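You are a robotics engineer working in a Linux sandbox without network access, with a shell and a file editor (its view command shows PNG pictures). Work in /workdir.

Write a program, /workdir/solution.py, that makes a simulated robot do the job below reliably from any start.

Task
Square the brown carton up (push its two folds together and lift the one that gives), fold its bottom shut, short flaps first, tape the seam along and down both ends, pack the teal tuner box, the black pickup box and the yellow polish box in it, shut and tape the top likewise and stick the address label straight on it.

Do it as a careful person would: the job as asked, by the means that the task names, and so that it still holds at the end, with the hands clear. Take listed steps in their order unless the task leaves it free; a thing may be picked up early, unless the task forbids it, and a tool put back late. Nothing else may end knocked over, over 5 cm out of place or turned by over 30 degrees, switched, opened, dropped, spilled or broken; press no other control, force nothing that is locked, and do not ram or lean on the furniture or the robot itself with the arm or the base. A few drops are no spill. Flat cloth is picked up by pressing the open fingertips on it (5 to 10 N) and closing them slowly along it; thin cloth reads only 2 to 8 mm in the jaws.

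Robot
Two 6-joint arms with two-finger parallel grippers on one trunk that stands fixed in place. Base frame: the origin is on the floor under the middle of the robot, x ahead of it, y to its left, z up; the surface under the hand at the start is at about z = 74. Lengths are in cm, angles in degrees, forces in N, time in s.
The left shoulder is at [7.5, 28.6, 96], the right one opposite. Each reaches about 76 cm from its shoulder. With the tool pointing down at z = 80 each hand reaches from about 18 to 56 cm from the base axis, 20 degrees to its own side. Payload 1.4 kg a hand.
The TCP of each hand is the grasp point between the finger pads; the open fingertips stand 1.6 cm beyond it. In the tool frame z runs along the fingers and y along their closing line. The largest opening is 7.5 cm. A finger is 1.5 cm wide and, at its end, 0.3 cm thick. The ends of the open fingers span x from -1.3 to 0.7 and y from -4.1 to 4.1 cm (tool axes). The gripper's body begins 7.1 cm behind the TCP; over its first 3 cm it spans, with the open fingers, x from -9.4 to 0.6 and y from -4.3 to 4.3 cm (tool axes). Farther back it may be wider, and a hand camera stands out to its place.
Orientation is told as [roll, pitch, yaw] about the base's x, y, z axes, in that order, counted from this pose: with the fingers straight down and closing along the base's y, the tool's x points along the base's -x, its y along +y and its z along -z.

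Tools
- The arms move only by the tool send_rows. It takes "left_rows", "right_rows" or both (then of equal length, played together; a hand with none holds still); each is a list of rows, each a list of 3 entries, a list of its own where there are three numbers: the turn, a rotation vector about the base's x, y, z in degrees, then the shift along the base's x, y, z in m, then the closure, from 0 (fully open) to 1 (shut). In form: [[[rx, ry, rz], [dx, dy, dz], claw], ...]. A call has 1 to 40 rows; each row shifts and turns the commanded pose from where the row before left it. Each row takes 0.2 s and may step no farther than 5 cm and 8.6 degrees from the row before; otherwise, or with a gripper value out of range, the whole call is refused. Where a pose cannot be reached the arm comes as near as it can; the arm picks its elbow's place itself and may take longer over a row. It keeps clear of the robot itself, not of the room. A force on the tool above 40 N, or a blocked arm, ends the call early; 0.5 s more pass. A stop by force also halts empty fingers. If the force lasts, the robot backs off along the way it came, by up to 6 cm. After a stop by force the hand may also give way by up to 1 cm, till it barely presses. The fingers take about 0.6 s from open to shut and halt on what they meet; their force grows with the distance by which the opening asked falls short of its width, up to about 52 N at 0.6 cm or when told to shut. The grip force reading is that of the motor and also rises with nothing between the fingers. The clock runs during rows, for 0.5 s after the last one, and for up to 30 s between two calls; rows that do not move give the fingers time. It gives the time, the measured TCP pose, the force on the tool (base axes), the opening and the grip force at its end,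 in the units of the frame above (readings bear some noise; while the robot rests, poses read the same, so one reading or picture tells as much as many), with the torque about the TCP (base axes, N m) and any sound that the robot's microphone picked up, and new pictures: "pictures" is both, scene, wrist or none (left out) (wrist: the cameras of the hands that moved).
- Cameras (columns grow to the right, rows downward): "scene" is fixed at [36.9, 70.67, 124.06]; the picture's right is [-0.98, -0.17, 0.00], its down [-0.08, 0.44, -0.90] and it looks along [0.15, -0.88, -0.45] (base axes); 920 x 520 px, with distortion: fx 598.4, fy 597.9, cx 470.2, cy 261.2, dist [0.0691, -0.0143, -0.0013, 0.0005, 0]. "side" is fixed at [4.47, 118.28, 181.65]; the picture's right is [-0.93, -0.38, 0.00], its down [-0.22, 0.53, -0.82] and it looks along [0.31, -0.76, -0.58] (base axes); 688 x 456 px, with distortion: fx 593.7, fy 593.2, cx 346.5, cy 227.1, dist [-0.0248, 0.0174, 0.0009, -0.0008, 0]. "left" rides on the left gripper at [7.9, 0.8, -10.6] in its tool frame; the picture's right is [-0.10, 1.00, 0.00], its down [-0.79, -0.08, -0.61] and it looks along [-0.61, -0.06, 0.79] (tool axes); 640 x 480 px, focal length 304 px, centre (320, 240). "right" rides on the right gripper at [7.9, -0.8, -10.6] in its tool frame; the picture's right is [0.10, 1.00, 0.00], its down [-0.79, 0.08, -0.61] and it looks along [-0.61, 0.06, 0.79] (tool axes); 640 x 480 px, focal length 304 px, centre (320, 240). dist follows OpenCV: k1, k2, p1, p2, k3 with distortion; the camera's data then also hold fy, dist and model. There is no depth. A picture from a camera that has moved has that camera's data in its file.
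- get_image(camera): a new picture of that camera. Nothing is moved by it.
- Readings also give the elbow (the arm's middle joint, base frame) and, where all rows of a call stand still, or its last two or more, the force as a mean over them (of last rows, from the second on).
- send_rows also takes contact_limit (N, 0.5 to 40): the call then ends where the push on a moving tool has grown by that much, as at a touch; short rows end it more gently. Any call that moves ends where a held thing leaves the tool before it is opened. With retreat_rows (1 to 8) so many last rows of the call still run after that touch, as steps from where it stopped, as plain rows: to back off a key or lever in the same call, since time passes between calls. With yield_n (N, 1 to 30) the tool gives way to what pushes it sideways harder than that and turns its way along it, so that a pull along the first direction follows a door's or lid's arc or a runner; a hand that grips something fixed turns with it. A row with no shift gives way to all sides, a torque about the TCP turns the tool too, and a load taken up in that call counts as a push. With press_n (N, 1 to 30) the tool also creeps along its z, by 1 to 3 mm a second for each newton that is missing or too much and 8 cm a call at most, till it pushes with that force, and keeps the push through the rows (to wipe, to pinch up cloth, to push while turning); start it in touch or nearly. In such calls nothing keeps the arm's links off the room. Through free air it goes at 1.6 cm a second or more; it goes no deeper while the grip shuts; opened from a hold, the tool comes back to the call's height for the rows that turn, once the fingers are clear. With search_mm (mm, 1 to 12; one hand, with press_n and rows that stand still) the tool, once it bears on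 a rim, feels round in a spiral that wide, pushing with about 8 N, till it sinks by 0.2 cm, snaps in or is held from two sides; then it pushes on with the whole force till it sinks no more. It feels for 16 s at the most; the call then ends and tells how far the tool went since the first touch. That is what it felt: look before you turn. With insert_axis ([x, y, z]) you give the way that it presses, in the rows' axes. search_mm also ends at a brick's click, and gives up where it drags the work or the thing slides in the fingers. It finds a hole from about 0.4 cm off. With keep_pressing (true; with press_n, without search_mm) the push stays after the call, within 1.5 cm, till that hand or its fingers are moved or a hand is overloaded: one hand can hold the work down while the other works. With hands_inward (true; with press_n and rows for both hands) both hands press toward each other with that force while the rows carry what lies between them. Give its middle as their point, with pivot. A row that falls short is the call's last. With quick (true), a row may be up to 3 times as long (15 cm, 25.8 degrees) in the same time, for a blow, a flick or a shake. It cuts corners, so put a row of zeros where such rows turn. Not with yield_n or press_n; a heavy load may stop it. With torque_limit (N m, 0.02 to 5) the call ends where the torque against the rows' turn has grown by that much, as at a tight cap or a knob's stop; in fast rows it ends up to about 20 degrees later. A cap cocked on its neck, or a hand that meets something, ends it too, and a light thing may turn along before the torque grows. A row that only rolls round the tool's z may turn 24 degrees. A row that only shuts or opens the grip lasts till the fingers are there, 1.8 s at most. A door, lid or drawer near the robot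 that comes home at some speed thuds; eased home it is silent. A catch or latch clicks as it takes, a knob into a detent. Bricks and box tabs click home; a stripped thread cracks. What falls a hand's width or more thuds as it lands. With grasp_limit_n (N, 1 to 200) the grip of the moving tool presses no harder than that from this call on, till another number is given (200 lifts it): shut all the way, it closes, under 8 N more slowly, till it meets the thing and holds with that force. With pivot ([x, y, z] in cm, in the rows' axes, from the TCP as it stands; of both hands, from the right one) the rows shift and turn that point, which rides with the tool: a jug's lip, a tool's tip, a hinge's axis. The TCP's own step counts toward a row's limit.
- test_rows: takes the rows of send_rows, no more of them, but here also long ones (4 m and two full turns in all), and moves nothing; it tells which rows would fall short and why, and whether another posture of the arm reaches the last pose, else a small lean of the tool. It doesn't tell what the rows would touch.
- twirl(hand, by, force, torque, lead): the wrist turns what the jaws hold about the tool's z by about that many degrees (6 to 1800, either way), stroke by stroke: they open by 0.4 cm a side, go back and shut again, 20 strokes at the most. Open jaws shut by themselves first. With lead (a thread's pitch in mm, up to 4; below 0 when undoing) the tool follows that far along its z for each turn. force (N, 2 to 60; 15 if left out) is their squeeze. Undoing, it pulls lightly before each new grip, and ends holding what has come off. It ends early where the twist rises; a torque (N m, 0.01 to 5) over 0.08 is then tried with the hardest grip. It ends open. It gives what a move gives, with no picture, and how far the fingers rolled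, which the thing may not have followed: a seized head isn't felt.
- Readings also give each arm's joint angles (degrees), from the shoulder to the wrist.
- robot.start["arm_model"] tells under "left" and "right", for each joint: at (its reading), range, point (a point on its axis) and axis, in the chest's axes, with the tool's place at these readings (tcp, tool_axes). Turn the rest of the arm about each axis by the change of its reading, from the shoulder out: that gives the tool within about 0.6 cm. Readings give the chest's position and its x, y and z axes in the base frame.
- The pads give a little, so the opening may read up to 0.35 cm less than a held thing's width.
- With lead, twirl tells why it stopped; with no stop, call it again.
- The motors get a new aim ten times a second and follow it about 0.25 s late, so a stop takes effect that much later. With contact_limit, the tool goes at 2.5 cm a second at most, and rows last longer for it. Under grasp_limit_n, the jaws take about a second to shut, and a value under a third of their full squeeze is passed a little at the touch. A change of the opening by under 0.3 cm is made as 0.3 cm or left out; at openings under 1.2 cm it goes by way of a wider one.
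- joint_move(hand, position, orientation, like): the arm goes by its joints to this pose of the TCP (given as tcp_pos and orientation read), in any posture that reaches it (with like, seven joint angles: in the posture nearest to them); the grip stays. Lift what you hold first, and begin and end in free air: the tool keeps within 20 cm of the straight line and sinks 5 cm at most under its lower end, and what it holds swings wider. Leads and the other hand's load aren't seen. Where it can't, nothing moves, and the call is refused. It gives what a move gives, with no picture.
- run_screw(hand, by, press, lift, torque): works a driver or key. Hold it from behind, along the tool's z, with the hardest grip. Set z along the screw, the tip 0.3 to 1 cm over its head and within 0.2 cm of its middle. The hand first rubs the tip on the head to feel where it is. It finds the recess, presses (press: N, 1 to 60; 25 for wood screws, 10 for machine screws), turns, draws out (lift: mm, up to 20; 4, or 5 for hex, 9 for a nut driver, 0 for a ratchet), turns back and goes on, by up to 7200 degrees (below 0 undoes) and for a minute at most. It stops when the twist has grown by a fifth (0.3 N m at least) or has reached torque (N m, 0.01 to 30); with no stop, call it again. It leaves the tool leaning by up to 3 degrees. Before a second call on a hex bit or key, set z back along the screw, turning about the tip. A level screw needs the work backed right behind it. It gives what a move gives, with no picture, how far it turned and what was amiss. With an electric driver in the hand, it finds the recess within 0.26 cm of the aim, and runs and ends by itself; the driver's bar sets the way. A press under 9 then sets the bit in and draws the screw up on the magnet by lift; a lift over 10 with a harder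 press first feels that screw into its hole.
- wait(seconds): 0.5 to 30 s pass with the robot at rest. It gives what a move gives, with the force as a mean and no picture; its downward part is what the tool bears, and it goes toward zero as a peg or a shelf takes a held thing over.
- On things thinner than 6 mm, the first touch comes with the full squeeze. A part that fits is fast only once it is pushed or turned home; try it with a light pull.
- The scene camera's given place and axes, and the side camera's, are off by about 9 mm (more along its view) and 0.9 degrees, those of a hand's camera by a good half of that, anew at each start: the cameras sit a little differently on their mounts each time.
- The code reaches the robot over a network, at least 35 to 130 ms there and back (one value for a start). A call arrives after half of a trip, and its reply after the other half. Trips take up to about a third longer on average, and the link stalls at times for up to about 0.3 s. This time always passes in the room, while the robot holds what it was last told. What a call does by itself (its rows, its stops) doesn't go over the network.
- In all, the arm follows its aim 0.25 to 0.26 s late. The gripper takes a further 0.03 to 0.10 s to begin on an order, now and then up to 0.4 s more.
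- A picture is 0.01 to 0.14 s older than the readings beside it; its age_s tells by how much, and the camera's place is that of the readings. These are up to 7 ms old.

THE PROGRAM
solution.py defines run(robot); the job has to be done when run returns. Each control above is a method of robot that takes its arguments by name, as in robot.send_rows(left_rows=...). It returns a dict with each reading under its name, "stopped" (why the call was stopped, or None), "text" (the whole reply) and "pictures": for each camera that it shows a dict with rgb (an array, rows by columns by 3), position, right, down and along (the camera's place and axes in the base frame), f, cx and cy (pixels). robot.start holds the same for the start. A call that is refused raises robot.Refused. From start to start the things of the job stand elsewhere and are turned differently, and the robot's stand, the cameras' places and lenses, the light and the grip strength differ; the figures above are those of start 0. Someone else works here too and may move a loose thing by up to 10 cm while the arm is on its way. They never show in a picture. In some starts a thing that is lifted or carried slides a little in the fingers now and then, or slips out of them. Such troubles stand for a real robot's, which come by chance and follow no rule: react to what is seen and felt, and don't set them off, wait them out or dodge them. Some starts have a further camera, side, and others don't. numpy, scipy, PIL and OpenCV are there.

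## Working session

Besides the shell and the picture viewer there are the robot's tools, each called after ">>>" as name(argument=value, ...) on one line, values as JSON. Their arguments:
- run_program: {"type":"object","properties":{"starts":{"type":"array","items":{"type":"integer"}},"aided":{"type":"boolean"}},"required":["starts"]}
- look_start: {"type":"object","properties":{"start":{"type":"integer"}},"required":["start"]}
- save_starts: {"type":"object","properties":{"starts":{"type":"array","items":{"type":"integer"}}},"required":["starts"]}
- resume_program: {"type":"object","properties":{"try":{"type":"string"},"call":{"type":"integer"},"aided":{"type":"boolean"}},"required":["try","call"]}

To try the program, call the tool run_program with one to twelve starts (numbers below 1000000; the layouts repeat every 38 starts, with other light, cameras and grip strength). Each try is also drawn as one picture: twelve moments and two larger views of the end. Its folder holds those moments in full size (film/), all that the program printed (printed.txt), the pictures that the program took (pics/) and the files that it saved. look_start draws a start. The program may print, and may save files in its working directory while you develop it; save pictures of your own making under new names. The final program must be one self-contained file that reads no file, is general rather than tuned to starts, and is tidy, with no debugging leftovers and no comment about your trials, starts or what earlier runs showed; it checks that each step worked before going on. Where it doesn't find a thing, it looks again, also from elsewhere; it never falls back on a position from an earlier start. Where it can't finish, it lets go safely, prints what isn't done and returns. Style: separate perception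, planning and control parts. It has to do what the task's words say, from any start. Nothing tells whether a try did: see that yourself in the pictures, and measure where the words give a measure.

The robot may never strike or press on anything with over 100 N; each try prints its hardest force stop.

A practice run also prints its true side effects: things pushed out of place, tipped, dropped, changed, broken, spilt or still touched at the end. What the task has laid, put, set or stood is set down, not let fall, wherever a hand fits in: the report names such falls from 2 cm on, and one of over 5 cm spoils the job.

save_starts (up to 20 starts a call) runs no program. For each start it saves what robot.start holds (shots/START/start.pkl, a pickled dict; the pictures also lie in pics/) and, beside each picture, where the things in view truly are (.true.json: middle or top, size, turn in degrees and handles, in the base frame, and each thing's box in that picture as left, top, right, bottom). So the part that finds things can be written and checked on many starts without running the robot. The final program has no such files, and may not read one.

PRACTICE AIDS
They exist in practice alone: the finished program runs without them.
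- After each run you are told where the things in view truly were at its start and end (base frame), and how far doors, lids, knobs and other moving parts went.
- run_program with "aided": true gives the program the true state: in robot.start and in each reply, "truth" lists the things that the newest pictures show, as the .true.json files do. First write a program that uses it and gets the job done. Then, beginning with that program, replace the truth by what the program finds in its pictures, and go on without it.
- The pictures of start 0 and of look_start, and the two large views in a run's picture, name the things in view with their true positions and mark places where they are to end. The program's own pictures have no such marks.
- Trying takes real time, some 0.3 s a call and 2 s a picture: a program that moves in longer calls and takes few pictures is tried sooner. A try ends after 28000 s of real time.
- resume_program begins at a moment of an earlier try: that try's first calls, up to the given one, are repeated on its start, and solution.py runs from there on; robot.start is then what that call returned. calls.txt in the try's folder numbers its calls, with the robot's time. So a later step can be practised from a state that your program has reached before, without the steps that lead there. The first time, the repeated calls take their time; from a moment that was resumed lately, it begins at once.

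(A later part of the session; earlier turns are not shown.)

```bash
cd /workdir && cat src/f_plan.py src/g_ctl.py
```

```text
# ---------------------------------------------------------------- planning: room for the arms

CARTON = ("carton",)
WAY_LOW, WAY_HIGH = vec(-90, -50, 30, -85, 6, -114), vec(130, 114, 171, 85, 174, 114)


class Trouble(Exception):
    """A step could not be done."""


class Aim:
    """Where a tool is to be, with what force one of its points is to push there, and how wide its jaws stand."""

    def __init__(self, pose, push=(0, 0, 0), point=FINGERTIP, gap=None):
        self.pose, self.push, self.point, self.gap = pose, np.array(push, float), np.array(point, float), gap

    @classmethod
    def at(cls, place, axes, point=FINGERTIP, push=(0, 0, 0), gap=None):
        return cls(Pose(place - axes @ point, axes), push, point, gap)

    @property
    def place(self):
        return self.pose(self.point)

    def changed(self, **parts):
        return Aim(**{**vars(self), **parts})

    def away(self, shift):
        """The same aim, shifted and pushing on nothing."""
        return self.changed(pose=self.pose.shifted(shift), push=(0, 0, 0))

    def toward(self, other, s):
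        def between(a, b):
            return a + s * (b - a)

        gap = other.gap if self.gap is None or other.gap is None else between(self.gap, other.gap)
        return Aim.at(between(self.place, other.place), self.pose.toward(other.pose, s).R, between(self.point, other.point),
                      between(self.push, other.push), gap)

    def posture(self, hand, load=None):
        return Posture(hand, inverse(hand, self.pose), self.gap or 0.0, load)


class Room:
    """The obstacles round the arms, and free ways between them."""

    def __init__(self):
        self.blocks = {"shelf": Block(Pose((-2, 0, 86)), (37, 120, 7)), "trunk": Block(Pose((0, 0, 100)), (12, 12, 120)),
                       "table": Block(Pose((60, 0, TABLE_Z - 20)), (200, 200, 40))}
        self.random = np.random.default_rng(0)

    def set_gun(self, gun):
        """Notes where the tape gun lies, or with None that it is in the hand."""
        for name, block in zip(GUN_PARTS, gun_blocks(gun or Pose())):
            self.blocks[name] = block
            if gun is None:
                del self.blocks[name]

    def clearance(self, posture, other=None, ignore=(), touched=()):
        """Least distance of an arm from the obstacles, itself and the other arm. Fingertips may meet touched blocks."""
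        points, radii = posture.outline[:, :3], posture.outline[:, 3]
        gaps = [(block.distances(points) - radii).min() for name, block in self.blocks.items() if name not in ignore]
        for block in touched:
            distances = block.distances(points) - radii
            distances[:len(FINGER_TAPER)] = np.where(FINGER_TAPER > 10, 10, distances[:len(FINGER_TAPER)] * FINGER_TAPER)
            gaps.append(distances.min())
        gaps.append(ball_gap(posture.front, posture.upper_arm) - 1.5)
        if other is not None:
            gaps.append(ball_gap(posture.bulk, other.bulk))
        return float(min(gaps))

    def ease(self, hand, aim, other=None, load=None, ignore=(), touched=()):
        """How well an arm takes an aim: its clearance in cm, or less where a joint nears its end."""
        reach = joint_margin(hand, aim.pose) / 5
        if reach < 0.6:
            return reach - 5
        room = self.clearance(aim.posture(hand, load), other, ignore, touched)
        return min(reach, room, 3.0) + 0.05 * min(reach, 7.0) + 0.05 * min(room, 6.0)

    def choose(self, hand, options, others=None, load=None, ignore=(), touched=None, least=0.8):
        """Of options (penalty, list of aims) the aims that the arm takes with most ease."""
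        best, chosen = -math.inf, None
        for penalty, aims in options:
            worst = math.inf
            for k in sorted(range(len(aims)), key=lambda k: -abs(2 * k - len(aims))):
                other = others[k] if isinstance(others, list) else others
                worst = min(worst, self.ease(hand, aims[k], other, load, ignore, touched[k] if touched else ()))
                if worst - penalty <= best or worst < least:
                    break
            else:
                best, chosen, self.last_ease = worst - penalty, aims, worst
        if chosen is None:
            raise Trouble(f"the {hand} hand has no room to work")
        return chosen

    def route(self, hand, start, goal, gap, other=None, load=None, ignore=()):
        """Joint angles of the corners of a free way from start to goal."""
        def room_at(q):
            return self.clearance(Posture(hand, q, gap, load), other, ignore)

        ends = [(q, room_at(q) - 0.2) for q in (start, goal)]

        def free(a, b):
            count = int(np.abs(b - a).max() / 3) + 1
            for k in sorted(range(1, count + 1), key=lambda k: -(k & -k)):
                q = a + (b - a) * k / count
                if room_at(q) < min([2.5] + [have + 0.08 * np.abs(q - end).max() for end, have in ends]):
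                    return False
            return True

        if free(start, goal):
            return [goal]
        trees = [[(start, None)], [(goal, None)]]
        for attempt in range(1600):
            tree, facing = trees[attempt % 2], trees[1 - attempt % 2]
            if attempt % 4 < 2:
                node = tree[self.random.integers(len(tree))]
                target = inverse(hand, forward(hand, node[0]).shifted(self.random.normal((0, 0, 5), 4)))
            else:
                target = start + (goal - start) * self.random.random() + self.random.normal(size=6) * (15 + attempt / 20)
                node = min(tree, key=lambda item: np.linalg.norm(item[0] - target))
                target = node[0] + (target - node[0]) * self.random.choice((0.3, 1.0))
            if target is None or (np.clip(target, WAY_LOW, WAY_HIGH) != target).any() or not free(node[0], target):
                continue
            tree.append((target, node))
            nearest = min(facing, key=lambda item: np.linalg.norm(item[0] - target))
            if free(target, nearest[0]):
                way = self.branch(tree[-1])[::-1] + self.branch(nearest)
                return self.shortened(way[::-1] if attempt % 2 else way, free)[1:]
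        raise Trouble(f"no free way for the {hand} arm")

    @staticmethod
    def branch(node):
        return [node[0]] + (Room.branch(node[1]) if node[1] else [])

    @staticmethod
    def shortened(way, free):
        for _ in range(5):
            k = 1
            while k < len(way) - 1:
                nearer = (2 * way[k] + way[k - 1] + way[k + 1]) / 4
                if free(way[k - 1], way[k + 1]):
                    del way[k]
                    continue
                if free(way[k - 1], nearer) and free(nearer, way[k + 1]):
                    way[k] = nearer
                k += 1
        return way


# ---------------------------------------------------------------- control: moving the arms

JOINT_STIFFNESS = vec(330, 380, 400, 18, 11.5, 11.5)
JOINT_GIVE = np.degrees(1 / JOINT_STIFFNESS) + GEAR_GIVE
OTHER = {"left": "right", "right": "left"}
JOINT_LAG = vec(0.07, 0.12, 0.08, 0.33, 0.27, 0.32)
JOINT_DROOP = vec(-0.07, 0.13, -0.02, -0.04, -0.05, -0.05)


class Arms:
    """Moves both arms in true coordinates, by way of their models."""

    def __init__(self, robot, room):
        self.robot, self.room, self.reply = robot, room, robot.start
        self.models = {hand: ArmModel(hand) for hand in SIDE}
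        self.opening = {hand: self.gap(hand) for hand in SIDE}
        self.load = {hand: None for hand in SIDE}
        self.weight = {hand: (0.0, FINGERTIP) for hand in SIDE}
        self.command, self.aim, self.trim, self.lag = {}, {}, {}, {}
        for hand in SIDE:
            self.rebase(hand)

    def rebase(self, hand):
        """Takes the place where an arm stands as its command."""
        self.command[hand] = Pose(self.reply[hand + "_tcp_pos"], from_rpy(self.reply[hand + "_orientation"]))
        self.aim[hand] = Aim(self.pose(hand), gap=self.opening[hand])
        self.trim[hand], self.lag[hand] = np.zeros(6), np.zeros(6)

    def recalibrate(self, models):
        self.models = models
        for hand in SIDE:
            self.aim[hand] = Aim(self.pose(hand), gap=self.opening[hand])

    def readings(self, hand):
        return np.delete(np.array(self.reply[hand + "_joint angles"], float), 2)

    def pose(self, hand):
        return self.models[hand].tool(self.readings(hand))

    def gap(self, hand):
        return float(self.reply[hand + "_finger_gap"])

    def force(self, hand):
        return np.array(self.reply[hand + "_force"], float)

    def posture(self, hand):
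        return Posture(hand, inverse(hand, self.pose(hand)), self.gap(hand), self.load[hand])

    def carrying(self, hand, q):
        weight, middle = self.weight[hand]
        return joint_torques(hand, q, Z * weight, forward(hand, q)(middle))

    def commands_for(self, hand, track):
        """The poses to command so that the soft, rubbing joints follow a list of aims."""
        commands, last = [self.command[hand]], self.models[hand].readings(self.aim[hand].pose)
        for aim in track:
            q = self.models[hand].readings(aim.pose)
            if q is None or last is None:
                raise Trouble(f"a place is out of the {hand} arm's reach")
            self.lag[hand], last = np.clip(self.lag[hand] + q - last, -JOINT_LAG, JOINT_LAG), q
            torques = joint_torques(hand, q, aim.push, forward(hand, q)(aim.point)) + self.carrying(hand, q)
            q = q + torques * JOINT_GIVE + self.lag[hand] + self.trim[hand] - JOINT_DROOP
            if min((q - JOINT_LOW).min(), (JOINT_HIGH - q).min()) < 0.5:
                raise Trouble(f"a place is out of the {hand} arm's reach")
            commands.append(forward(hand, q))
        return commands

    def play(self, tracks, **options):
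        """Plays lists of aims, one aim a row. Returns whether all rows ran."""
        commands = {hand: self.commands_for(hand, track) for hand, track in tracks.items()}
        rows = {hand: [] for hand in tracks}
        for k in range(len(next(iter(tracks.values())))):
            steps = {hand: (poses[k + 1].p - poses[k].p, rotvec(poses[k + 1].R @ poses[k].R.T)) for hand, poses in commands.items()}
            parts = int(max(max(np.linalg.norm(shift) / 4.8, np.linalg.norm(spin) / 8.3) for shift, spin in steps.values())) + 1
            for hand, (shift, spin) in steps.items():
                if tracks[hand][k].gap is not None:
                    self.opening[hand] = tracks[hand][k].gap
                claw = float(np.clip(1 - self.opening[hand] / FULL_GAP, 0, 1))
                rows[hand] += [[(spin / parts).tolist(), (shift / parts / 100).tolist(), claw]] * parts
        count = len(next(iter(rows.values())))
        calls = math.ceil(count / 40)
        for k in range(calls):
            part = slice(k * count // calls, (k + 1) * count // calls)
            self.reply = self.robot.send_rows(**{hand + "_rows": rows[hand][part] for hand in rows}, **options)
            if self.reply["stopped"] or "out of reach" in self.reply["text"]:
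                for hand in tracks:
                    self.opening[hand] = FULL_GAP * (1 - rows[hand][part][0][2])
                    self.rebase(hand)
                return False
        for hand, track in tracks.items():
            self.command[hand], self.aim[hand] = commands[hand][-1], track[-1].changed(gap=self.opening[hand])
        return True

    def move(self, goals, pace=2.5, rest=0, **options):
        """Moves along straight lines through a pose or aim, or a list of them, for each hand; pace is in cm a row."""
        goals = {hand: [g if isinstance(g, Aim) else Aim(g) for g in (goal if isinstance(goal, list) else [goal])]
                 for hand, goal in goals.items()}
        tracks = {hand: [self.aim[hand]] for hand in goals}
        for k in range(max(map(len, goals.values()))):
            legs = {hand: (tracks[hand][-1], aims[min(k, len(aims) - 1)]) for hand, aims in goals.items()}
            length = max(max(a.pose.gap(b.pose)[0], a.pose.gap(b.pose)[1] / 3, np.linalg.norm(a.push - b.push) / 5)
                         for a, b in legs.values())
            count = max(1, math.ceil(length / pace))
            for hand, (a, b) in legs.items():
                tracks[hand] += [a.toward(b, (n + 1) / count) for n in range(count)]
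        return self.play({hand: track[1:] + track[-1:] * rest for hand, track in tracks.items()}, **options)

    def grip(self, hand, gap, **options):
        return self.play({hand: [self.aim[hand].changed(gap=gap)] * 2}, **options)

    def withdraw(self, hand, distance):
        """Draws a hand back along its fingers."""
        aim = self.aim[hand]
        return self.move({hand: aim.away(-aim.pose.R[:, 2] * distance)}, 2.0)

    def travel(self, hand, goal, ignore=(), pace=4.0):
        """Takes one arm to an aim by a free way."""
        if joint_margin(hand, goal.pose) < 1:
            raise Trouble(f"a place is out of the {hand} arm's reach")
        for _ in range(2):
            way = [inverse(hand, self.aim[hand].pose)]
            way += self.room.route(hand, way[0], inverse(hand, goal.pose), max(self.gap(hand), goal.gap or 0),
                                   self.posture(OTHER[hand]), self.load[hand], ignore)
            track = []
            for a, b in zip(way, way[1:]):
                shift, spin = forward(hand, a).gap(forward(hand, b))
                count = math.ceil(max(shift * 1.1, spin / 1.9, np.abs(b - a).max() / 2) / pace + 0.01)
                track += [Aim(forward(hand, a + (b - a) * (n + 1) / count)) for n in range(count)]
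            track[len(track) // 3:] = [aim.changed(gap=goal.gap) for aim in track[len(track) // 3:]]
            self.trim[hand] = np.zeros(6)
            if self.play({hand: track + [goal]}):
                return
        raise Trouble(f"the {hand} arm was stopped on its way")

    def miss(self, hand):
        return self.pose(hand)(self.aim[hand].point) - self.aim[hand].place

    def strain(self, hand):
        q = self.readings(hand)
        carried = np.degrees(self.carrying(hand, q) / JOINT_STIFFNESS)
        return inverse(hand, self.command[hand]) - q - carried - self.trim[hand] - self.lag[hand] + JOINT_DROOP

    def felt(self, hand):
        """The force with which the tool pushes, from how far the joints give way."""
        q = self.readings(hand)
        give = [np.degrees(joint_torques(hand, q, axis, forward(hand, q)(self.aim[hand].point)) / JOINT_STIFFNESS) for axis in (X, Y, Z)]
        return np.linalg.lstsq((np.array(give) / JOINT_LAG).T, self.strain(hand) / JOINT_LAG, rcond=None)[0]

    def settle(self, *hands, within=0.15):
        """Makes up for what is left of the joints' friction and of a load's weight, in free air."""
        for _ in range(3):
            off = [hand for hand in hands if np.linalg.norm(self.miss(hand)) > within]
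            if not off:
                return
            for hand in off:
                miss = inverse(hand, self.aim[hand].pose) - inverse(hand, self.pose(hand))
                self.trim[hand] = np.clip(self.trim[hand] + 0.7 * miss, -3, 3)
            self.play({hand: [self.aim[hand]] for hand in off})

    def look(self, hand):
        picture = self.robot.get_image(camera=hand)["pictures"][hand]
        return View(hand, picture, self.readings(hand), self.models[hand])
```

```bash
cd /workdir && cat src/f2_flaps.py src/f2_gun.py src/f2_clamp.py src/f2_boxes.py
```

```text
# ---------------------------------------------------------------- planning: folding the flaps

CREASE_TORQUE = (31.0, 46.0)
SPAN_OFFSET = 2.4
HOLD_FORCE = 19.0
FAR_FLAP_ANGLES = (0, 18, 35, 45, 56, 71)
PINCHED_UP_TO = 45


def crease_force(axis, angle, reach):
    return CREASE_TORQUE[axis] / reach * np.interp(angle, (0, 11, 60), (0, 1, 0.8))


def fold_options(carton, axis, side, stations, offsets, drag=0.0):
    """Ways to fold a flap with the pad of the outer finger; stations are (angle, reach from the hinge, gap)."""
    upright = carton.flap(axis, side, 0)
    across, out = upright.R[:, 0], upright.R[:, 2]
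    tilts = [(tilt, fade) for tilt in range(-48, 49, 12) for fade in (0, 0.004)[:1 + (abs(tilt) > 20)]]
    for offset, camera, (tilt, fade), lean, growth in itertools.product(offsets, (1, -1), tilts, (0, 12, 24, 36), (0, 0.15, 0.3)):
        aims = []
        for angle, reach, gap in stations:
            flap = carton.flap(axis, side, angle)
            axes = turn(across, lean + growth * angle) @ turn(out, tilt * (1 - fade * angle)) @ tool_axes(-Z, camera * across)
            outer = np.sign(axes[:, 1] @ out)
            corner = vec(-0.3 - np.sign(round(axes[2, 0], 3)), outer * (gap / 2 + 0.25 * (lean + (1 + growth) * angle > 90)), 1.6)
            push = -(flap.R[:, 2] + flap.R[:, 1] * drag * math.cos(math.radians(angle))) * crease_force(axis, angle, reach)
            place = flap(0, reach, CARD / 2) + carton.pose.R[:, 1 - axis] * offset
            aims.append(Aim.at(place, axes, corner, push, gap))
        beside = aims[0].away(out * (aims[0].gap / 2 - 0.5))
        yield lean / 60 + growth / 2 + abs(tilt) / 150 + abs(offset - offsets[0]) / 10, [beside.away(Z * 3.5), beside] + aims


def span_aim(carton, angle, load=1.0):
    """The open left hand with one fingertip on the left short flap; at 90 degrees the other meets the right one."""
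    flap = carton.flap(0, 1, angle)
    side = carton.pose.R[:, 1]
    axes = turn(carton.pose.R[:, 0], -28) @ tool_axes(-Z, side)
    corner = vec(0.7, FULL_GAP / 2, 1.6)
    reach = WALL_HALF[0] - FULL_GAP / 2
    return Aim.at(flap(SPAN_OFFSET, reach, CARD / 2), axes, corner, -flap.R[:, 2] * load * crease_force(0, angle, reach), FULL_GAP)


def pinch_options(carton):
    """Ways for the right hand to take the far long flap by its corner, turn it, and push it on with the jaws ajar."""
    seam = carton.pose.R[:, 0]
    for tilt in range(30, 81, 5):
        aims = []
        for angle in FAR_FLAP_ANGLES:
            flap, held = carton.flap(1, -1, angle), carton.flap(1, -1, min(angle, PINCHED_UP_TO))
            axes = turn(held.R[:, 2], tilt) @ tool_axes(-held.R[:, 1], -seam)
            if angle <= PINCHED_UP_TO:
                aims.append(Aim.at(flap(0, 6.6, 0) - seam * 9.4, axes, vec(-0.3, 0, 0.3), -Z * max(0, angle - 20) / 3.5, 0.0))
            else:
                pad = vec(0.7, np.sign(axes[:, 1] @ held.R[:, 2]) * 1.3, 1.6)
                aims.append(Aim.at(flap(0, 5.4, CARD / 2) - seam * 8.5, axes, pad, -Z * 13, 2.6))
        around = aims[0].changed(gap=3.0)
        yield abs(tilt - 55) / 100, [around.away(-around.pose.R[:, 2] * 4.5), around] + aims


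def fin_options(carton):
    """Ways for the shut right hand to press both long flaps down with the edge of its fin, laid across the seam,
    and later to press beside the seam."""
    tip = vec(-1.3, 0, 1.6)
    stations = ((4.2, 9.0, 0), (4.2, 6.3, 1), (3.8, 4.0, 6), (3.4, 1.8, 11), (2.6, 0.0, HOLD_FORCE),
                (2.6, 1.5, 0), (-5.0, 1.5, 0), (-5.0, 0.0, HOLD_FORCE - 2))
    for along, swing, roll in itertools.product((1, 4, 7), (95, 80, 65, 50), (0, -15, -30)):
        axes = carton.pose.R @ turn(Z, swing) @ turn(Y, 2 - roll / 6) @ turn(X, roll) @ tool_axes(X - Z, X + Z)
        aims = [Aim.at(carton.pose(along, across, SHUT_HEIGHT + height), axes, tip, -Z * force, 0.0) for across, height, force in stations]
        yield abs(swing - 85) / 60 + abs(roll) / 40 + abs(along - 3) / 12, aims


def plan_short_flaps(room, carton):
    """The aims with which the left and the right hand fold the short flaps in."""
    stations = {"left": [(angle, 6.4, 4.0) for angle in (0, 20, 40, 60, 75, 75, 75)],
                "right": [(0, 6.6, 3.8), (20, 6.6, 3.8), (40, 6.6, 3.8), (60, 6.4, 3.8), (78, 6.1, 3.8), (90, 5.3, 1.5), (102, 4.6, 1.5)]}
    touched = {hand: [carton.blocks(max(20, angle)) for angle, _, _ in some[:1] * 2 + some] for hand, some in stations.items()}
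    left = room.choose("left", fold_options(carton, 0, 1, stations["left"], [2.5]), ignore=CARTON, touched=touched["left"])
    others = [aim.posture("left") for aim in left[:-1] + [span_aim(carton, 92)]]
    right = room.choose("right", fold_options(carton, 0, -1, stations["right"], [2.5, 1.5, 3.5]), others, ignore=CARTON, touched=touched["right"])
    return left, right


def plan_far_flap(room, carton, left):
    """The right hand's aims at the far long flap: near it, about it, and at each of its angles."""
    touched = [carton.blocks(92, (-4, angle))[:-1] for angle in (0, 0) + FAR_FLAP_ANGLES]
    return room.choose("right", pinch_options(carton), [left] * 5 + [None] * 3, ignore=CARTON, touched=touched, least=0.3)


def plan_near_flap(room, carton, right):
    """The left hand's aims that push the near long flap down while the right hand holds the far one."""
    stations = [(angle, reach, 4.5) for angle, reach in ((0, 6.9), (12, 7.0), (24, 7.0), (38, 7.0), (56, 6.8), (74, 6.5), (91, 6.2))]
    touched = [carton.blocks(92, (max(20, angle), PINCHED_UP_TO)) for angle, _, _ in stations[:1] * 2 + stations]
    return room.choose("left", fold_options(carton, 1, 1, stations, [-3, -1]), right, ignore=CARTON, touched=touched)


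# ---------------------------------------------------------------- planning: the tape gun

def handle_grasp(along, pitch, camera):
    """The tool's pose in the gun's frame, with the hand's camera toward the nose (1) or the handle's end (-1)."""
    return Pose((along, HANDLE_Y, -0.5), tool_axes(turn(Y, -pitch) @ -Z, X * camera))


TAPE_FORCE = 8.0
TAPING_GRASP = handle_grasp(-6.0, 10, 1)


def gun_load(grasp):
    return placed(GUN_BALLS, grasp.inv())


def swing_poses(start, goal, count=6):
    """Poses of the lying gun on the way from one pose to another, turning about its roll."""
    hub = Pose(ROLL)
    return [(start @ hub).toward(goal @ hub, k / (count - 1)) @ hub.inv() for k in range(count)]


def swing_options(poses):
    for along, pitch in itertools.product((-7.5, -9.0, -10.5), (0, -10, -20, -30)):
        aims = [Aim(pose @ handle_grasp(along, pitch, -1), gap=0.0) for pose in poses]
        first, last = aims[0].changed(gap=6.0), aims[-1].changed(gap=6.0)
        yield abs(pitch + 10) / 40 + abs(along + 9) / 10, [first.away(Z * 6), first] + aims + [last, last.away(Z * 6)]


def gun_on(carton, along, height, handle):
    """The gun with its roller at a place over the seam and its handle raised by an angle from the way it goes."""
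    nose = turn(Y, -handle) @ -X
    axes = carton.pose.R @ np.column_stack([nose, np.cross(Y, nose), Y])
    return Pose(carton.pose(along, 0, height) - axes @ ROLLER, axes)


def roller_aim(carton, along, height, handle, ahead=0.0, up=0.0):
    """The left hand's aim that puts the roller at a place over the seam and presses it ahead and up."""
    return Aim(gun_on(carton, along, height, handle) @ TAPING_GRASP, carton.pose.R @ vec(ahead, 0, up), TAPING_GRASP.inv()(ROLLER), 0.0)


def taping_strokes(carton):
    """The aims of the strokes that lay the tape up the right wall, along the seam and down the left wall, and cut it."""
    end, top, press = WALL_HALF[0] + CARD / 2 + ROLLER_RADIUS, SHUT_HEIGHT + ROLLER_RADIUS, TAPE_FORCE
    strokes = {"near": [(-end - 3, 0.6, 88), (-end - 0.6, 0.6, 88)],
               "start": [(-end, 0.6, 88, press)],
               "up": [(-end, 0.2, 88, press), (-end, 4.4, 88, press)],
               "over": [(-end - 0.4, 4.4, 88), (-end - 0.4, top + 0.8, 88), (-10, top + 0.8, 88), (-10, top, 88, 0, -press - 2),
                        (-6.8, top, 86, 0, -press - 2)],
               "along": [(-1, top, 68, 0, -press - 1), (5, top, 52, 0, -press), (9.9, top, 42, 0, -press)],
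               "down": [(9.9, top + 0.7, 42), (end + 0.7, top + 0.7, 38), (end + 0.6, 4.3, 36), (end, 4.3, 36, -press), (end, 0.3, 36, -press)],
               "cut": [(end, -0.7, 38, -4), (end, -0.7, 58, -4), (end + 3, -0.2, 52)]}
    return {name: [roller_aim(carton, *station) for station in stations] for name, stations in strokes.items()}


def plan_hold(room, carton):
    """The right hand's aims that hold the flaps down, clear of the left hand's strokes with the gun."""
    strokes = taping_strokes(carton)
    if min(joint_margin("left", aim.pose) for aims in strokes.values() for aim in aims) < 3:
        raise Trouble("the carton stands where it cannot be taped")
    early, late = (Sweep([aim.posture("left", gun_load(TAPING_GRASP)) for name in names for aim in strokes[name]])
                   for names in (("near", "up", "over"), ("along", "down", "cut")))
    return room.choose("right", fin_options(carton), [None] * 4 + [early] * 3 + [late], ignore=CARTON, least=0.0)


# ---------------------------------------------------------------- planning: carrying the carton between both hands

CLAMP_FORCE = 9.0
END_FACE = WALL_HALF[0] + CARD / 2
SIDE_FACE = WALL_HALF[1] + CARD / 2


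def clamp_options(hand, lines):
    """Ways for a shut hand to press on an end wall while the line between the hands (x) goes through a list of poses."""
    inward = -SIDE[hand] * X
    stations = ([(lines[0], out, 0) for out in (3, 0.6, -0.1)] + [(line, 0, CLAMP_FORCE) for line in lines]
                + [(lines[-1], out, 0) for out in (0, 3)])
    for lean, side, twist in itertools.product((38, 46, 30, 54), range(-75, 76, 15), range(0, 360, 20)):
        axes = turn(X, side) @ turn(Y, -SIDE[hand] * lean) @ tool_axes(inward, Y) @ turn(Z, twist)
        facing = inward @ axes
        if facing[0] > 0.2:
            corner = vec(0.7, 0.25 * np.sign(facing[1]), 1.6)
            yield abs(lean - 38) / 60 + abs(facing[1]), [
                Aim.at(line(-inward * (END_FACE + out)), line.R @ axes, corner, line.R @ inward * force, 0.0) for line, out, force in stations]


def swept_by(line):
    """The space in which the carton may turn about the line between the hands."""
    return Block(line, (2 * END_FACE, 30, 30))


def level(pose, across, height):
    """A level line along a pose's x, at a distance across it and a height over the table."""
    place = pose(0, across, 0)
    return Pose((*place[:2], TABLE_Z + height), turn(Z, pose.yaw))


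def stand_up_lines(tube, goal):
    """The lying tube, taken near its bottom end, swings upright as it is lifted. The tube's y points to that end."""
    return ([level(tube, 4.2, height) for height in (7.5, 13, 17, 19.8)]
            + [level(tube, 4.2, 19.8).toward(level(goal, 0.8, 19.8), 0.5), level(goal, 0.8, 19.8), level(goal, 0.8, 17.3)])


def shift_lines(carton, goal, height):
    return [level(carton.toward(goal, s), 0, height + lift) for s, lift in ((0, 0), (0, 1.2), (0.5, 1.2), (1, 1.2), (1, 0))]


def turn_over_lines(carton, goal):
    """The carton, taken low and to one side, rolls over as it is lifted, and is let down about the edge of its bottom."""
    rising = ((2, 9.1), (0.5, 11.5), (-1.5, 13.2), (-2.5, 14), (-2.5, 15.5))
    sinking = ((10, 15.5), (7.5, 13.7), (3.6, 12.8), (0.4, 11.2), (-2, 9.3))
    return [level(carton, *station) for station in rising] + [level(goal, *station) for station in sinking]


# ---------------------------------------------------------------- planning: the boxes and the label

BOXES = {"teal tuner box": vec(11.0, 5.5, 4.0), "black pickup box": vec(11.5, 5.0, 3.5), "yellow polish box": vec(8.5, 4.0, 3.5)}
BERTHS = {"teal tuner box": (3.9, 0.0, (12, 17, 22)), "black pickup box": (-3.8, 0.0, (12, 17, 22)),
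          "yellow polish box": (-3.2, 3.5, (6, 11))}
FLOOR = 2 * CARD - SHUT_HEIGHT
BOX_PLAY = 1.7


def box_grasps(size):
    """Poses of the tool in a box's frame, with its jaws across the box and its fingers leaning from the camera's side."""
    for lean, along in itertools.product((0, 10, 20, 30, 40), (0, -1.5, 1.5, -3)):
        yield abs(lean - 15) / 100 + abs(along) / 8, Pose((along, 0, size[2] / 2 - 1.1), tool_axes(turn(Y, -lean) @ -Z, -X))


def berth_options(carton, name, grasp):
    """Ways to lower a box into the carton and to draw the open hand out. The hand leans away from the near wall."""
    (across, height, rolls), size = BERTHS[name], BOXES[name]
    side = np.sign(across)
    for along, roll, rise in itertools.product((1.5, 3, 4.2, 0), rolls, (0, 10, 20)):
        if abs(along) + size[0] / 2 > WALL_HALF[0] - 1:
            continue
        edge = vec(along, across - side * size[1] / 2, FLOOR + height)
        berth = Pose((along, across, FLOOR + height + size[2] / 2)).turned(X, side * roll, edge)
        over = Pose((along / 2, across / 3, OPEN_HEIGHT + size[2] / 2 + 2), turn(Y, -rise))
        rim = Pose((along, across / 3, OPEN_HEIGHT - 4), turn(Y, -rise / 2))
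        clear = berth.shifted(berth.R[:, 2] * (6 - height))
        way = [Aim(carton.pose @ pose @ grasp, gap=size[1]) for pose in (over, rim, clear, berth.toward(clear, 0.3), berth)]
        yield rise / 100 + roll / 60, way + [aim.changed(gap=size[1] + 1.0) for aim in way[::-1]]


def pick_options(box, grasp):
    """Ways to come down round a box; the hand may roll a little against it."""
    for half, roll in itertools.product((0, 180), (0, -10, 10, -20, 20)):
        pose = box.pose @ Pose((0, 0, abs(roll) / 40), turn(Z, half) @ turn(X, roll)) @ grasp
        around = Aim(pose, gap=min(FULL_GAP, box.size[1] + BOX_PLAY + abs(roll) / 20))
        yield abs(roll) / 12, [around.away(pose.R @ grasp.R.T @ Z * 5), around, around.changed(gap=box.size[1]).away(Z * 7)]


def box_balls(size):
    return np.array([(x * (size[0] / 2 - 1.6), y * (size[1] / 2 - 1.6), 0, size[2] / 2 + 0.3) for x in np.linspace(-1, 1, 4) for y in (-1, 1)])


LABEL = vec(11.4, 7.6, 0.02)
LABEL_Z = 81.5
LABEL_HOLD = vec(-LABEL[0] / 2 + 1.0, 0.0, 0.0)
PAD = vec(0.0, 0.0, 0.6)


def label_grasp(pitch, camera, swing=0):
    """The tool's pose in the label's frame, whose x leads from the free end along it. The jaws stand one over the other."""
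    axes = turn(Y, pitch) @ turn(Z, swing) @ tool_axes(X, camera * Y)
    return Pose(LABEL_HOLD - axes @ PAD, axes)


def peel_options(label, camera, swing):
    """Ways to take the label by its free end and draw it off the feeder."""
    for pitch in (10, 20, 30):
        around = Aim(label @ label_grasp(pitch, camera, swing), point=PAD, gap=2.4)
        along, held = label.R[:, 0], around.changed(gap=0.0)
        yield pitch / 40, [around.away(-around.pose.R[:, 2] * 4), around, held.away(Z * 1.5 - along * 2), held.away(Z * 8 - along * 6)]


def lay_options(spot, camera, swing):
    """Ways to lower the label on a spot, far end first, and to draw the jaws off it."""
    reach = LABEL[0] / 2 - LABEL_HOLD[0] - 0.1
    for pitch in (24, 30, 36):
        aims = []
        for height, share in ((9.5, 0.0), (6.0, 0.0), (3.5, 0.3), (1.4, 1.0)):
            back = reach - math.sqrt(reach ** 2 - min(height, 6.0) ** 2)
            aims.append(Aim(spot @ label_grasp(20 + share * (pitch - 20), camera, swing).shifted(vec(back, 0, height)), point=PAD, gap=0.0))
        ajar = aims[-1].changed(gap=1.0)
        yield pitch / 60, aims + [ajar, ajar.away(spot.R @ vec(-3, 0, 0.6)), ajar.away(spot.R @ vec(-6, 0, 5))]


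def dab_options(spot, places, force=7.0):
    """Ways for the shut left hand to press on places of a spot, three aims for each."""
    for lean, azimuth, twist in itertools.product((10, 20, 30), range(-90, 91, 30), range(0, 360, 45)):
        axes = spot.R @ turn(Z, azimuth) @ turn(Y, lean) @ turn(Z, twist) @ TOOL_DOWN
        corner = vec(-0.3 - np.sign(round(axes[2, 0], 3)), 0, 1.6)
        down = [Aim.at(spot(*place, 0), axes, corner, -Z * force, 0.0) for place in places]
        yield lean / 40 + (corner[0] < 0) / 2, [aim for dab in down for aim in (dab.away(Z * 1.2), dab, dab.away(Z * 1.2))]
```

```bash
cd /workdir && cat src/h_job.py src/x_dev.py exp/e38.py
```

```text
# ---------------------------------------------------------------- control: the steps of the job

REST = {hand: Aim(Pose((30, 24 * SIDE[hand], 102), turn(Y, -10) @ TOOL_DOWN)) for hand in SIDE}
BOX_GRIP = 25.0
FULL_GRIP = 200.0


class Handling:
    """Carries the carton and the boxes."""

    def __init__(self, arms, eyes):
        self.arms, self.eyes, self.room = arms, eyes, arms.room

    def clamp(self, lines):
        """Presses the carton between both hands and takes it through the given places."""
        arms = self.arms
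        touched = [[swept_by(line)] for line in lines[:1] * 3 + lines + lines[-1:] * 2]
        aims = {hand: self.room.choose(hand, clamp_options(hand, lines), ignore=CARTON, touched=touched) for hand in SIDE}

        def go(part, pace):
            if not arms.move({hand: aims[hand][part] for hand in SIDE}, pace):
                raise Trouble("the arms were stopped while they held the carton")

        for hand in SIDE:
            arms.travel(hand, aims[hand][0])
        go(1, 1.2)
        arms.settle(*SIDE)
        go(slice(2, 4), 0.4)
        for k in range(4, 3 + len(lines)): go(k, 1.0); self.eyes.peek()
        go(slice(-2, None), 0.7)

    def pack(self, carton, name):
        arms, room = self.arms, self.room
        box = self.eyes.box(name)
        others = [room.blocks[other] for other in BOXES if other != name and other in room.blocks]
        best = None
        for penalty, grasp in sorted(box_grasps(box.size), key=lambda option: option[0]):
            try:
                pick = room.choose("right", pick_options(box, grasp), arms.posture("left"), ignore=BOXES, touched=[others] * 3, least=0.2)
                ease = room.last_ease
                place = room.choose("right", berth_options(carton, name, grasp), arms.posture("left"), ignore=CARTON, touched=[carton.blocks()] * 10)
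            except Trouble:
                continue
            log("pack", name, "grasp", grasp.p, grasp.R[:, 2], ease, room.last_ease, to_rpy(pick[1].pose.R))
            break
        else:
            raise Trouble(f"the {name} is out of reach")
        arms.travel("right", pick[0])
        arms.move({"right": pick[1]}, 1.2)
        arms.settle("right")
        arms.grip("right", 0.0, grasp_limit_n=BOX_GRIP)
        del room.blocks[name]
        arms.load["right"] = placed(box_balls(box.size), grasp.inv())
        arms.move({"right": pick[2].changed(gap=0.0)}, 1.5); self.eyes.peek("right"); log("felt", arms.felt("right"), self.eyes.held(name, grasp))
        down = [aim.changed(gap=0.0) for aim in place[:5]]
        arms.travel("right", down[0])
        arms.move({"right": down[1:4]}, 1.5)
        arms.settle("right"); self.eyes.peek("right")
        arms.move({"right": down[4].changed(push=-Z * 3)}, 0.5)
        arms.grip("right", place[5].gap + 0.2); self.eyes.peek("right")
        arms.load["right"] = None
        arms.move({"right": place[5:]}, 1.5); self.eyes.peek("right"); log("in carton", carton.pose.inv()(self.eyes.spy.truth[name]["centre"]), self.eyes.spy.truth[name])


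class Folding:
    """Folds the four flaps of the carton's upper end in and holds them down."""

    def __init__(self, arms, eyes):
        self.arms, self.eyes, self.room = arms, eyes, arms.room

    def short_flaps(self):
        """Folds both short flaps; the open left hand is left holding them with a fingertip on each."""
        arms, carton = self.arms, self.eyes.carton()
        left, right = plan_short_flaps(self.room, carton)
        arms.travel("left", left[0])
        arms.travel("right", right[0])
        arms.move({"left": left[1], "right": right[1]})
        arms.settle(*SIDE)
        arms.move({"left": left[2:], "right": right[2:]}, 1.0); self.eyes.peek()
        arms.move({"left": [left[5].away(0), left[4].away(0), left[3].away(Z), span_aim(carton, 28, 0)]}, 1.2)
        arms.settle("left"); self.eyes.peek()
        arms.move({"left": [span_aim(carton, *station) for station in ((45, 0.2), (60, 0.5), (76, 0.9), (93, 1.0))]}, 1.0)
        seam = carton.pose.R[:, 0]
        arms.move({"left": arms.aim["left"].changed(push=-Z * 6, point=vec(0.7, 0, 1.6)),
                   "right": [right[7].away(shift) for shift in (0, Z * 2 - seam * 2, Z * 9 - seam * 6)]}, 1.5)

    def long_flaps(self):
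        """Bends the far long flap over the short ones and then the near one; both stay about half shut."""
        arms, carton = self.arms, self.eyes.carton()
        far = plan_far_flap(self.room, carton, arms.posture("left"))
        arms.travel("right", far[0])
        arms.move({"right": far[1]}, 1.2)
        arms.settle("right")
        arms.grip("right", 0.0, grasp_limit_n=FULL_GRIP)
        arms.move({"right": far[3:5]}, 1.0)
        arms.withdraw("left", 12)
        arms.move({"right": [far[5], far[5].changed(gap=far[6].gap)] + far[6:]}, 1.0); self.eyes.peek()
        arms.move({"right": [far[6].away(0), far[5].changed(gap=far[6].gap), far[5]]}, 1.0)
        carton = self.eyes.carton()
        near = plan_near_flap(self.room, carton, arms.posture("right"))
        arms.travel("left", near[0])
        arms.move({"left": near[1]}, 1.2)
        arms.settle("left")
        yielding = [far[5]] * 6 + [far[5].toward(far[4], 0.5)]
        against = [aim.changed(push=aim.push - other.push * vec(0.9, 0.9, 0)) for aim, other in zip(yielding, near[2:])]
        arms.move({"left": near[2:], "right": against}, 0.8); self.eyes.peek()
        arms.move({"left": [aim.away(0) for aim in near[7:4:-1]] + [near[5].away(Z * 4 + carton.pose.R[:, 1] * 2)]}, 1.5)
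        arms.move({"right": far[4].changed(gap=3.0).away(0)}, rest=1)
        arms.withdraw("right", 5)

    def hold_down(self):
        """Presses both long flaps flat with the right hand and leaves it there."""
        arms, carton = self.arms, self.eyes.carton(above=12)
        arms.travel("left", REST["left"])
        aims = plan_hold(self.room, carton); log("fin", self.room.last_ease, carton.pose.inv()(aims[-1].place), carton.pose.R.T @ aims[-1].pose.R[:, 2])
        arms.travel("right", aims[0])
        arms.settle("right")
        arms.move({"right": aims[1:5]}, 0.8)
        return aims[5:]


class Taping:
    """Works the tape gun."""

    def __init__(self, arms, eyes):
        self.arms, self.eyes, self.room = arms, eyes, arms.room

    def lay_down(self, place):
        arms = self.arms
        aim = Aim(place @ TAPING_GRASP, gap=0.0)
        arms.travel("left", aim.away(Z * 5))
        arms.settle("left")
        arms.move({"left": aim.changed(push=-Z * 3)}, 0.8)
        arms.weight["left"], arms.load["left"] = (0.0, FINGERTIP), None
        arms.move({"left": aim.changed(gap=6.0)}, rest=2)
        arms.move({"left": aim.changed(gap=6.0).away(Z * 6)}, 1.5)
        self.room.set_gun(place)

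    def pick_up(self):
        arms, gun = self.arms, self.eyes.gun()
        aim = Aim(gun @ TAPING_GRASP, gap=6.0)
        arms.travel("left", aim.away(Z * 6))
        arms.move({"left": aim}, 1.5)
        arms.settle("left")
        arms.grip("left", 0.0, grasp_limit_n=FULL_GRIP)
        self.room.set_gun(None)
        arms.load["left"], arms.weight["left"] = gun_load(TAPING_GRASP), (GUN_WEIGHT, TAPING_GRASP.inv()(GUN_MIDDLE))
        arms.move({"left": arms.aim["left"].away(Z * 7)}, 1.2)

    def stroke(self, aims, pace=0.7):
        """Rolls the gun through some aims; returns how often the tape was heard to come off the roll."""
        self.arms.move({"left": aims}, pace); self.eyes.peek(None); log("   heard", self.arms.reply.get("heard"), self.eyes.roller())
        return str(self.arms.reply.get("heard")).count("rip")

    def tape(self, carton, aside):
        arms, strokes = self.arms, taping_strokes(carton)
        arms.travel("left", strokes["near"][0])
        arms.move({"left": strokes["near"][1]}, 1.0)
        arms.settle("left")
        for name in ("start", "up", "over"):
            self.stroke(strokes[name])
        arms.move({"right": aside}, 1.0)
        for name in ("along", "down", "cut"):
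            self.stroke(strokes[name])
        arms.move({"right": aside[1]}, 1.5)


# ---- development helpers (not part of the final program)
import time, pickle
np.set_printoptions(precision=2, suppress=True, linewidth=200)
_LOG = open("log.txt", "w")
def log(*a):
    print(*[round(float(x), 2) if isinstance(x, (float, np.floating)) else x for x in a], file=_LOG, flush=True)
CAL35 = {"left": [1.13, 0.67, -0.4, -1.34, -0.39, 0.25, -0.31, -0.08, -0.2, 0.37, 0.11, 0.01, -0.06, -0.95], "right": [-0.48, 0.64, 0.02, 1.0, 1.12, -4.56, 0.05, 0.21, 0.12, 0.08, 0.16, -0.14, -0.4, -1.23]}
CAL12 = {"left": [0.52, 0.5, 0.04, 0.37, 0.71, -0.5, -0.35, 0.35, 0.0, 0.25, 0.07, -0.1, 0.05, -0.98], "right": [0.12, 0.06, -0.27, 1.07, 0.31, -2.25, -0.09, 0.11, -0.53, 0.63, 0.44, -0.07, -0.31, -0.49]}
FRAME = Pose().turned(Z, -1.1, vec(6, 0, 0)).shifted(vec(0, -0.15, 0))
class Spy:
    def __init__(s, robot):
        s.robot, s.start, s.Refused, s.n, s.truth, s.arms, s.wall = robot, robot.start, robot.Refused, 0, {}, None, None
        s.take({"truth": [dict(name="red tape gun", centre=[48.9, 27.2, 76.9], yaw=5.0, tilt=0)]}); s.take(robot.start); s.dump = open("replies.pkl", "wb")
    def take(s, r):
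        if r.get("truth"): s.seen = any("gun" in t["name"] for t in r["truth"])
        for t in r.get("truth", []) or []:
            t = dict(t)
            if not t.get("moved"):
                t["moved"] = True
                for k in ("centre", "pivot"):
                    if k in t: t[k] = FRAME(vec(*t[k])).round(1).tolist()
                if "axis" in t: t["axis"] = (FRAME.R @ t["axis"]).tolist()
                if "handles" in t: t["handles"] = FRAME(np.array(t["handles"], float)).round(1).tolist()
                if "yaw" in t: t["yaw"] = round(t["yaw"] + FRAME.yaw, 1)
            s.truth[t["name"]] = t
            if t["name"].endswith("wall"): s.axis = np.array(t["axis"])
            if t["name"].endswith("wall"): s.wall = round(180 - t["now"], 1) if "back" in t["name"] else t["now"]
    def get_image(s, **k):
        r = s.robot.get_image(**k); s.n += 1; s.take(r); return r
    def joint_move(s, **k):
        r = s.robot.joint_move(**k); s.n += 1; return r
    def test_rows(s, **k):
        s.n += 1; return s.robot.test_rows(**k)
    def wait(s, **k):
        s.n += 1; return s.robot.wait(**k)
    def send_rows(s, **k):
        r = s.robot.send_rows(**k); s.n += 1; s.take(r)
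        pickle.dump((s.n, {a: b for a, b in r.items() if a != "pictures"}, dict(s.truth)), s.dump); s.dump.flush()
        for h in SIDE:
            if h + "_rows" in k:
                P = s.arms.models[h].tool(np.delete(np.array(r[h + "_joint angles"], float), 2))
                log(f"#{s.n} t{r['t']:.0f} {h[0]} tip", P(FINGERTIP), to_rpy(P.R).round(0), "F", np.round(r[h + "_force"]), "gap", r[h + "_finger_gap"], r["stopped"] or "")
        extra = [l[:200] for l in r["text"].split("\n") if l and not l.startswith(("t:", "left_", "right_", "chest", "left joints", "right joints", "truth", "stops so far"))]
        if extra: log("    ", extra)
        return r
    def carton(s):
        c = s.truth["brown carton"]; ey = -unit(s.axis); ex = turn(Z, c["yaw"]) @ X; ex = unit(ex - ey * (ex @ ey)); ez = np.cross(ex, ey)
        w = math.radians(s.wall)
        return Pose(np.array(c["centre"]) + ez * (0.17 + 8 * math.sin(w)) + ex * 8 * math.cos(w), np.column_stack([ex, -ez, ey]))
    def upper(s):
        P = s.carton(); up = P.R[2, 2] > 0
        ex = P.R[:, 0] * np.sign(P.R[1, 0]); yaw = math.degrees(math.atan2(ex[1], ex[0]))
        return Carton(Pose(P.p, turn(Z, yaw + (90 - s.wall) * 0.0)))
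    def gun(s):
        k = s.truth["red tape gun"]; return Pose(k["centre"], turn(Z, k["yaw"]))
    def state(s, cam="scene", gun=False):
        if cam: s.get_image(camera=cam)
        T = s.truth; c = T.get("brown carton", {})
        log("   carton", c.get("centre"), c.get("yaw"), c.get("tilt"), "wall", s.wall, "B", [T.get(f"brown carton {w} bottom flap", {}).get("now") for w in ("left", "right", "front", "back")], "T", [T.get(f"brown carton {w} top flap", {}).get("now") for w in ("left", "right", "front", "back")])
        if gun and "red tape gun" in T: k = T["red tape gun"]; log("    gun", k["centre"], k["yaw"], k["tilt"], k.get("handles"), "(seen)" if s.seen else "(old)")
def dev_rig(robot, cal=CAL35, sync=True):
    spy = Spy(robot); room = Room(); arms = Arms(spy, room); spy.arms = arms
    if sync:
        for h in SIDE:
            arms.reply = spy.joint_move(hand=h, position=list(arms.reply[h + "_tcp_pos"]), orientation=list(arms.reply[h + "_orientation"]), like=list(arms.reply[h + "_joint angles"]))
    if cal: arms.recalibrate({h: ArmModel(h, cal[h]) for h in SIDE})
    return spy, room, arms
def blocks35(room):
    room.blocks["leaflet"] = Block(Pose((66.7, -2.5, 74), turn(Y, 25)) @ Pose((2, 0, 15)), (4, 42, 30))
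    room.blocks["wall"] = Block(Pose((50, -61, 100)), (200, 20, 200))
    room.blocks["feeder"] = Block(Pose((65, -33, 77.7), turn(Z, -90)), (12, 15, 7.6))
def contact(spy, arms, h, name, end="bottom"):
    T = spy.truth; fl = T[f"brown carton {name} {end} flap"]; piv = vec(*fl["pivot"]); ax = unit(fl["axis"])
    out = unit(np.cross(ax, Z)); out *= np.sign(out @ (piv - spy.carton().p)); a = math.radians(fl["now"])
    al = Z * math.cos(a) - out * math.sin(a); nn = out * math.cos(a) + Z * math.sin(a); g = arms.gap(h)
    cs = arms.pose(h)(np.array([(x, y * (g / 2 + w), 1.6) for x in (-1.3, .7) for y in (-1, 1) for w in (0, .25)])) - piv
    c = np.column_stack([cs @ np.cross(Z, out), cs @ al, cs @ nn]); c = c[(c[:, 2] > -2) & (c[:, 1] < 9.5)]
    return c[np.argmin(c[:, 2])].round(1) if len(c) else None
def why(room, hand, aim, other=None, load=None, touched=()):
    p = aim.posture(hand, load); pts, rad = p.outline[:, :3], p.outline[:, 3]
    g = {n: (b.distances(pts) - rad) for n, b in list(room.blocks.items()) + list(enumerate(touched))}
    g = {n: (round(float(d.min()), 1), int(d.argmin())) for n, d in g.items() if d.min() < 3}
    return dict(g, margin=round(joint_margin(hand, aim.pose)), own=round(ball_gap(p.front, p.upper_arm) - 1.5, 1), other=other and round(ball_gap(p.bulk, other.bulk), 1))

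class TrueEyes:
    def __init__(s, spy, arms): s.spy, s.arms, s.room = spy, arms, arms.room
    def peek(s, cam="scene"): s.spy.state(cam)
    def carton(s, below=OPEN_HEIGHT, above=OPEN_HEIGHT):
        s.spy.state(); K = s.spy.upper(); s.room.blocks["carton"] = K.hull(above=above); log("carton at", K.pose.p, K.pose.yaw); return K
    def box(s, name):
        t = s.spy.truth[name]; b = Block(Pose((*t["centre"][:2], TABLE_Z + BOXES[name][2] / 2), turn(Z, t["yaw"])), BOXES[name]); s.room.blocks[name] = b; return b
    def held(s, name, grasp):
        t = s.spy.truth[name]; return (s.arms.pose("right") @ grasp.inv()).inv()(vec(*t["centre"])), t["tilt"]
    def gun(s):
        s.spy.state(gun=True); g = s.spy.gun(); s.room.set_gun(g); return g
    def roller(s):
        K = s.spy.upper(); P = s.arms.pose("left") @ TAPING_GRASP.inv()
        return K.pose.inv()(P(ROLLER)), "felt", K.pose.R.T @ s.arms.felt("left")
    def label(s):
        t = s.spy.truth["address label"]; return Pose(t["centre"], turn(Z, t["yaw"] + 90))
def look_at(spy, room, arms, hand, point, direction, dist, ignore=()):
    opts = []
    for a, b, roll in itertools.product((0, -20, 20, -40, 40), (0, -15, 15, -30), range(0, 360, 30)):
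        d = turn(Z, a) @ turn(np.cross(Z, direction), b) @ unit(direction)
        R = tool_axes(d, np.cross(d, Z)) @ turn(Z, roll) @ turn(X, -15)
        opts.append(((abs(a) + abs(b)) / 40, [Aim(Pose(point - d * dist, R) @ CAMERA_MOUNT[hand].inv(), gap=arms.opening[hand])]))
    a = room.choose(hand, opts, arms.posture(OTHER[hand]), ignore=ignore, least=2.0)[0]
    arms.travel(hand, a); spy.state(hand)
SURVEY = ((34, -30, 100, -10, -5, 40), (36, -28, 104, -30, 15, 70), (48, -12, 98, 10, -25, 60), (28, -6, 90, -30, -15, 80),
          (42, -4, 96, 0, -45, 15), (44, -26, 98, 0, -35, -10), (34, -12, 104, 0, -18, 0), (32, -2, 96, 10, -20, -55), (34, 0, 108, 20, 10, -65),
          (36, -24, 90, 30, 15, -90), (32, -28, 106, 20, 0, -90), (42, -22, 106, 10, -20, -40))
def mirrored(hand, x, y, z, roll, pitch, yaw):
    s = -SIDE[hand]
    return Aim(Pose((x, s * y, z), from_rpy((s * roll, pitch, s * yaw))), gap=FULL_GAP)
def run(robot):
    global FRAME
    FRAME = Pose()
    spy, room, arms = dev_rig(robot, None, False)
    room.blocks["things"]=Block(Pose((60,0,78)),(200,200,10))
    room.blocks["leaflet"]=Block(Pose((50,0,74),turn(Y,24))@Pose((10,0,14)),(20,200,30))
    room.blocks["wall"]=Block(Pose((50,-62,100)),(200,40,200))
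    data = []
    for hand in SIDE: arms.travel(hand, mirrored(hand, 30, -32, 104, 0, -20, 0))
    for hand in SIDE:
        for spot in SURVEY:
            arms.travel(hand, mirrored(hand, *spot)); v = arms.look(hand); data.append((hand, v.readings, v.f, v.centre))
        arms.travel(hand, mirrored(hand, 30, -32, 104, 0, -20, 0))
    pickle.dump((data, spy.truth), open("survey.pkl", "wb"))
```

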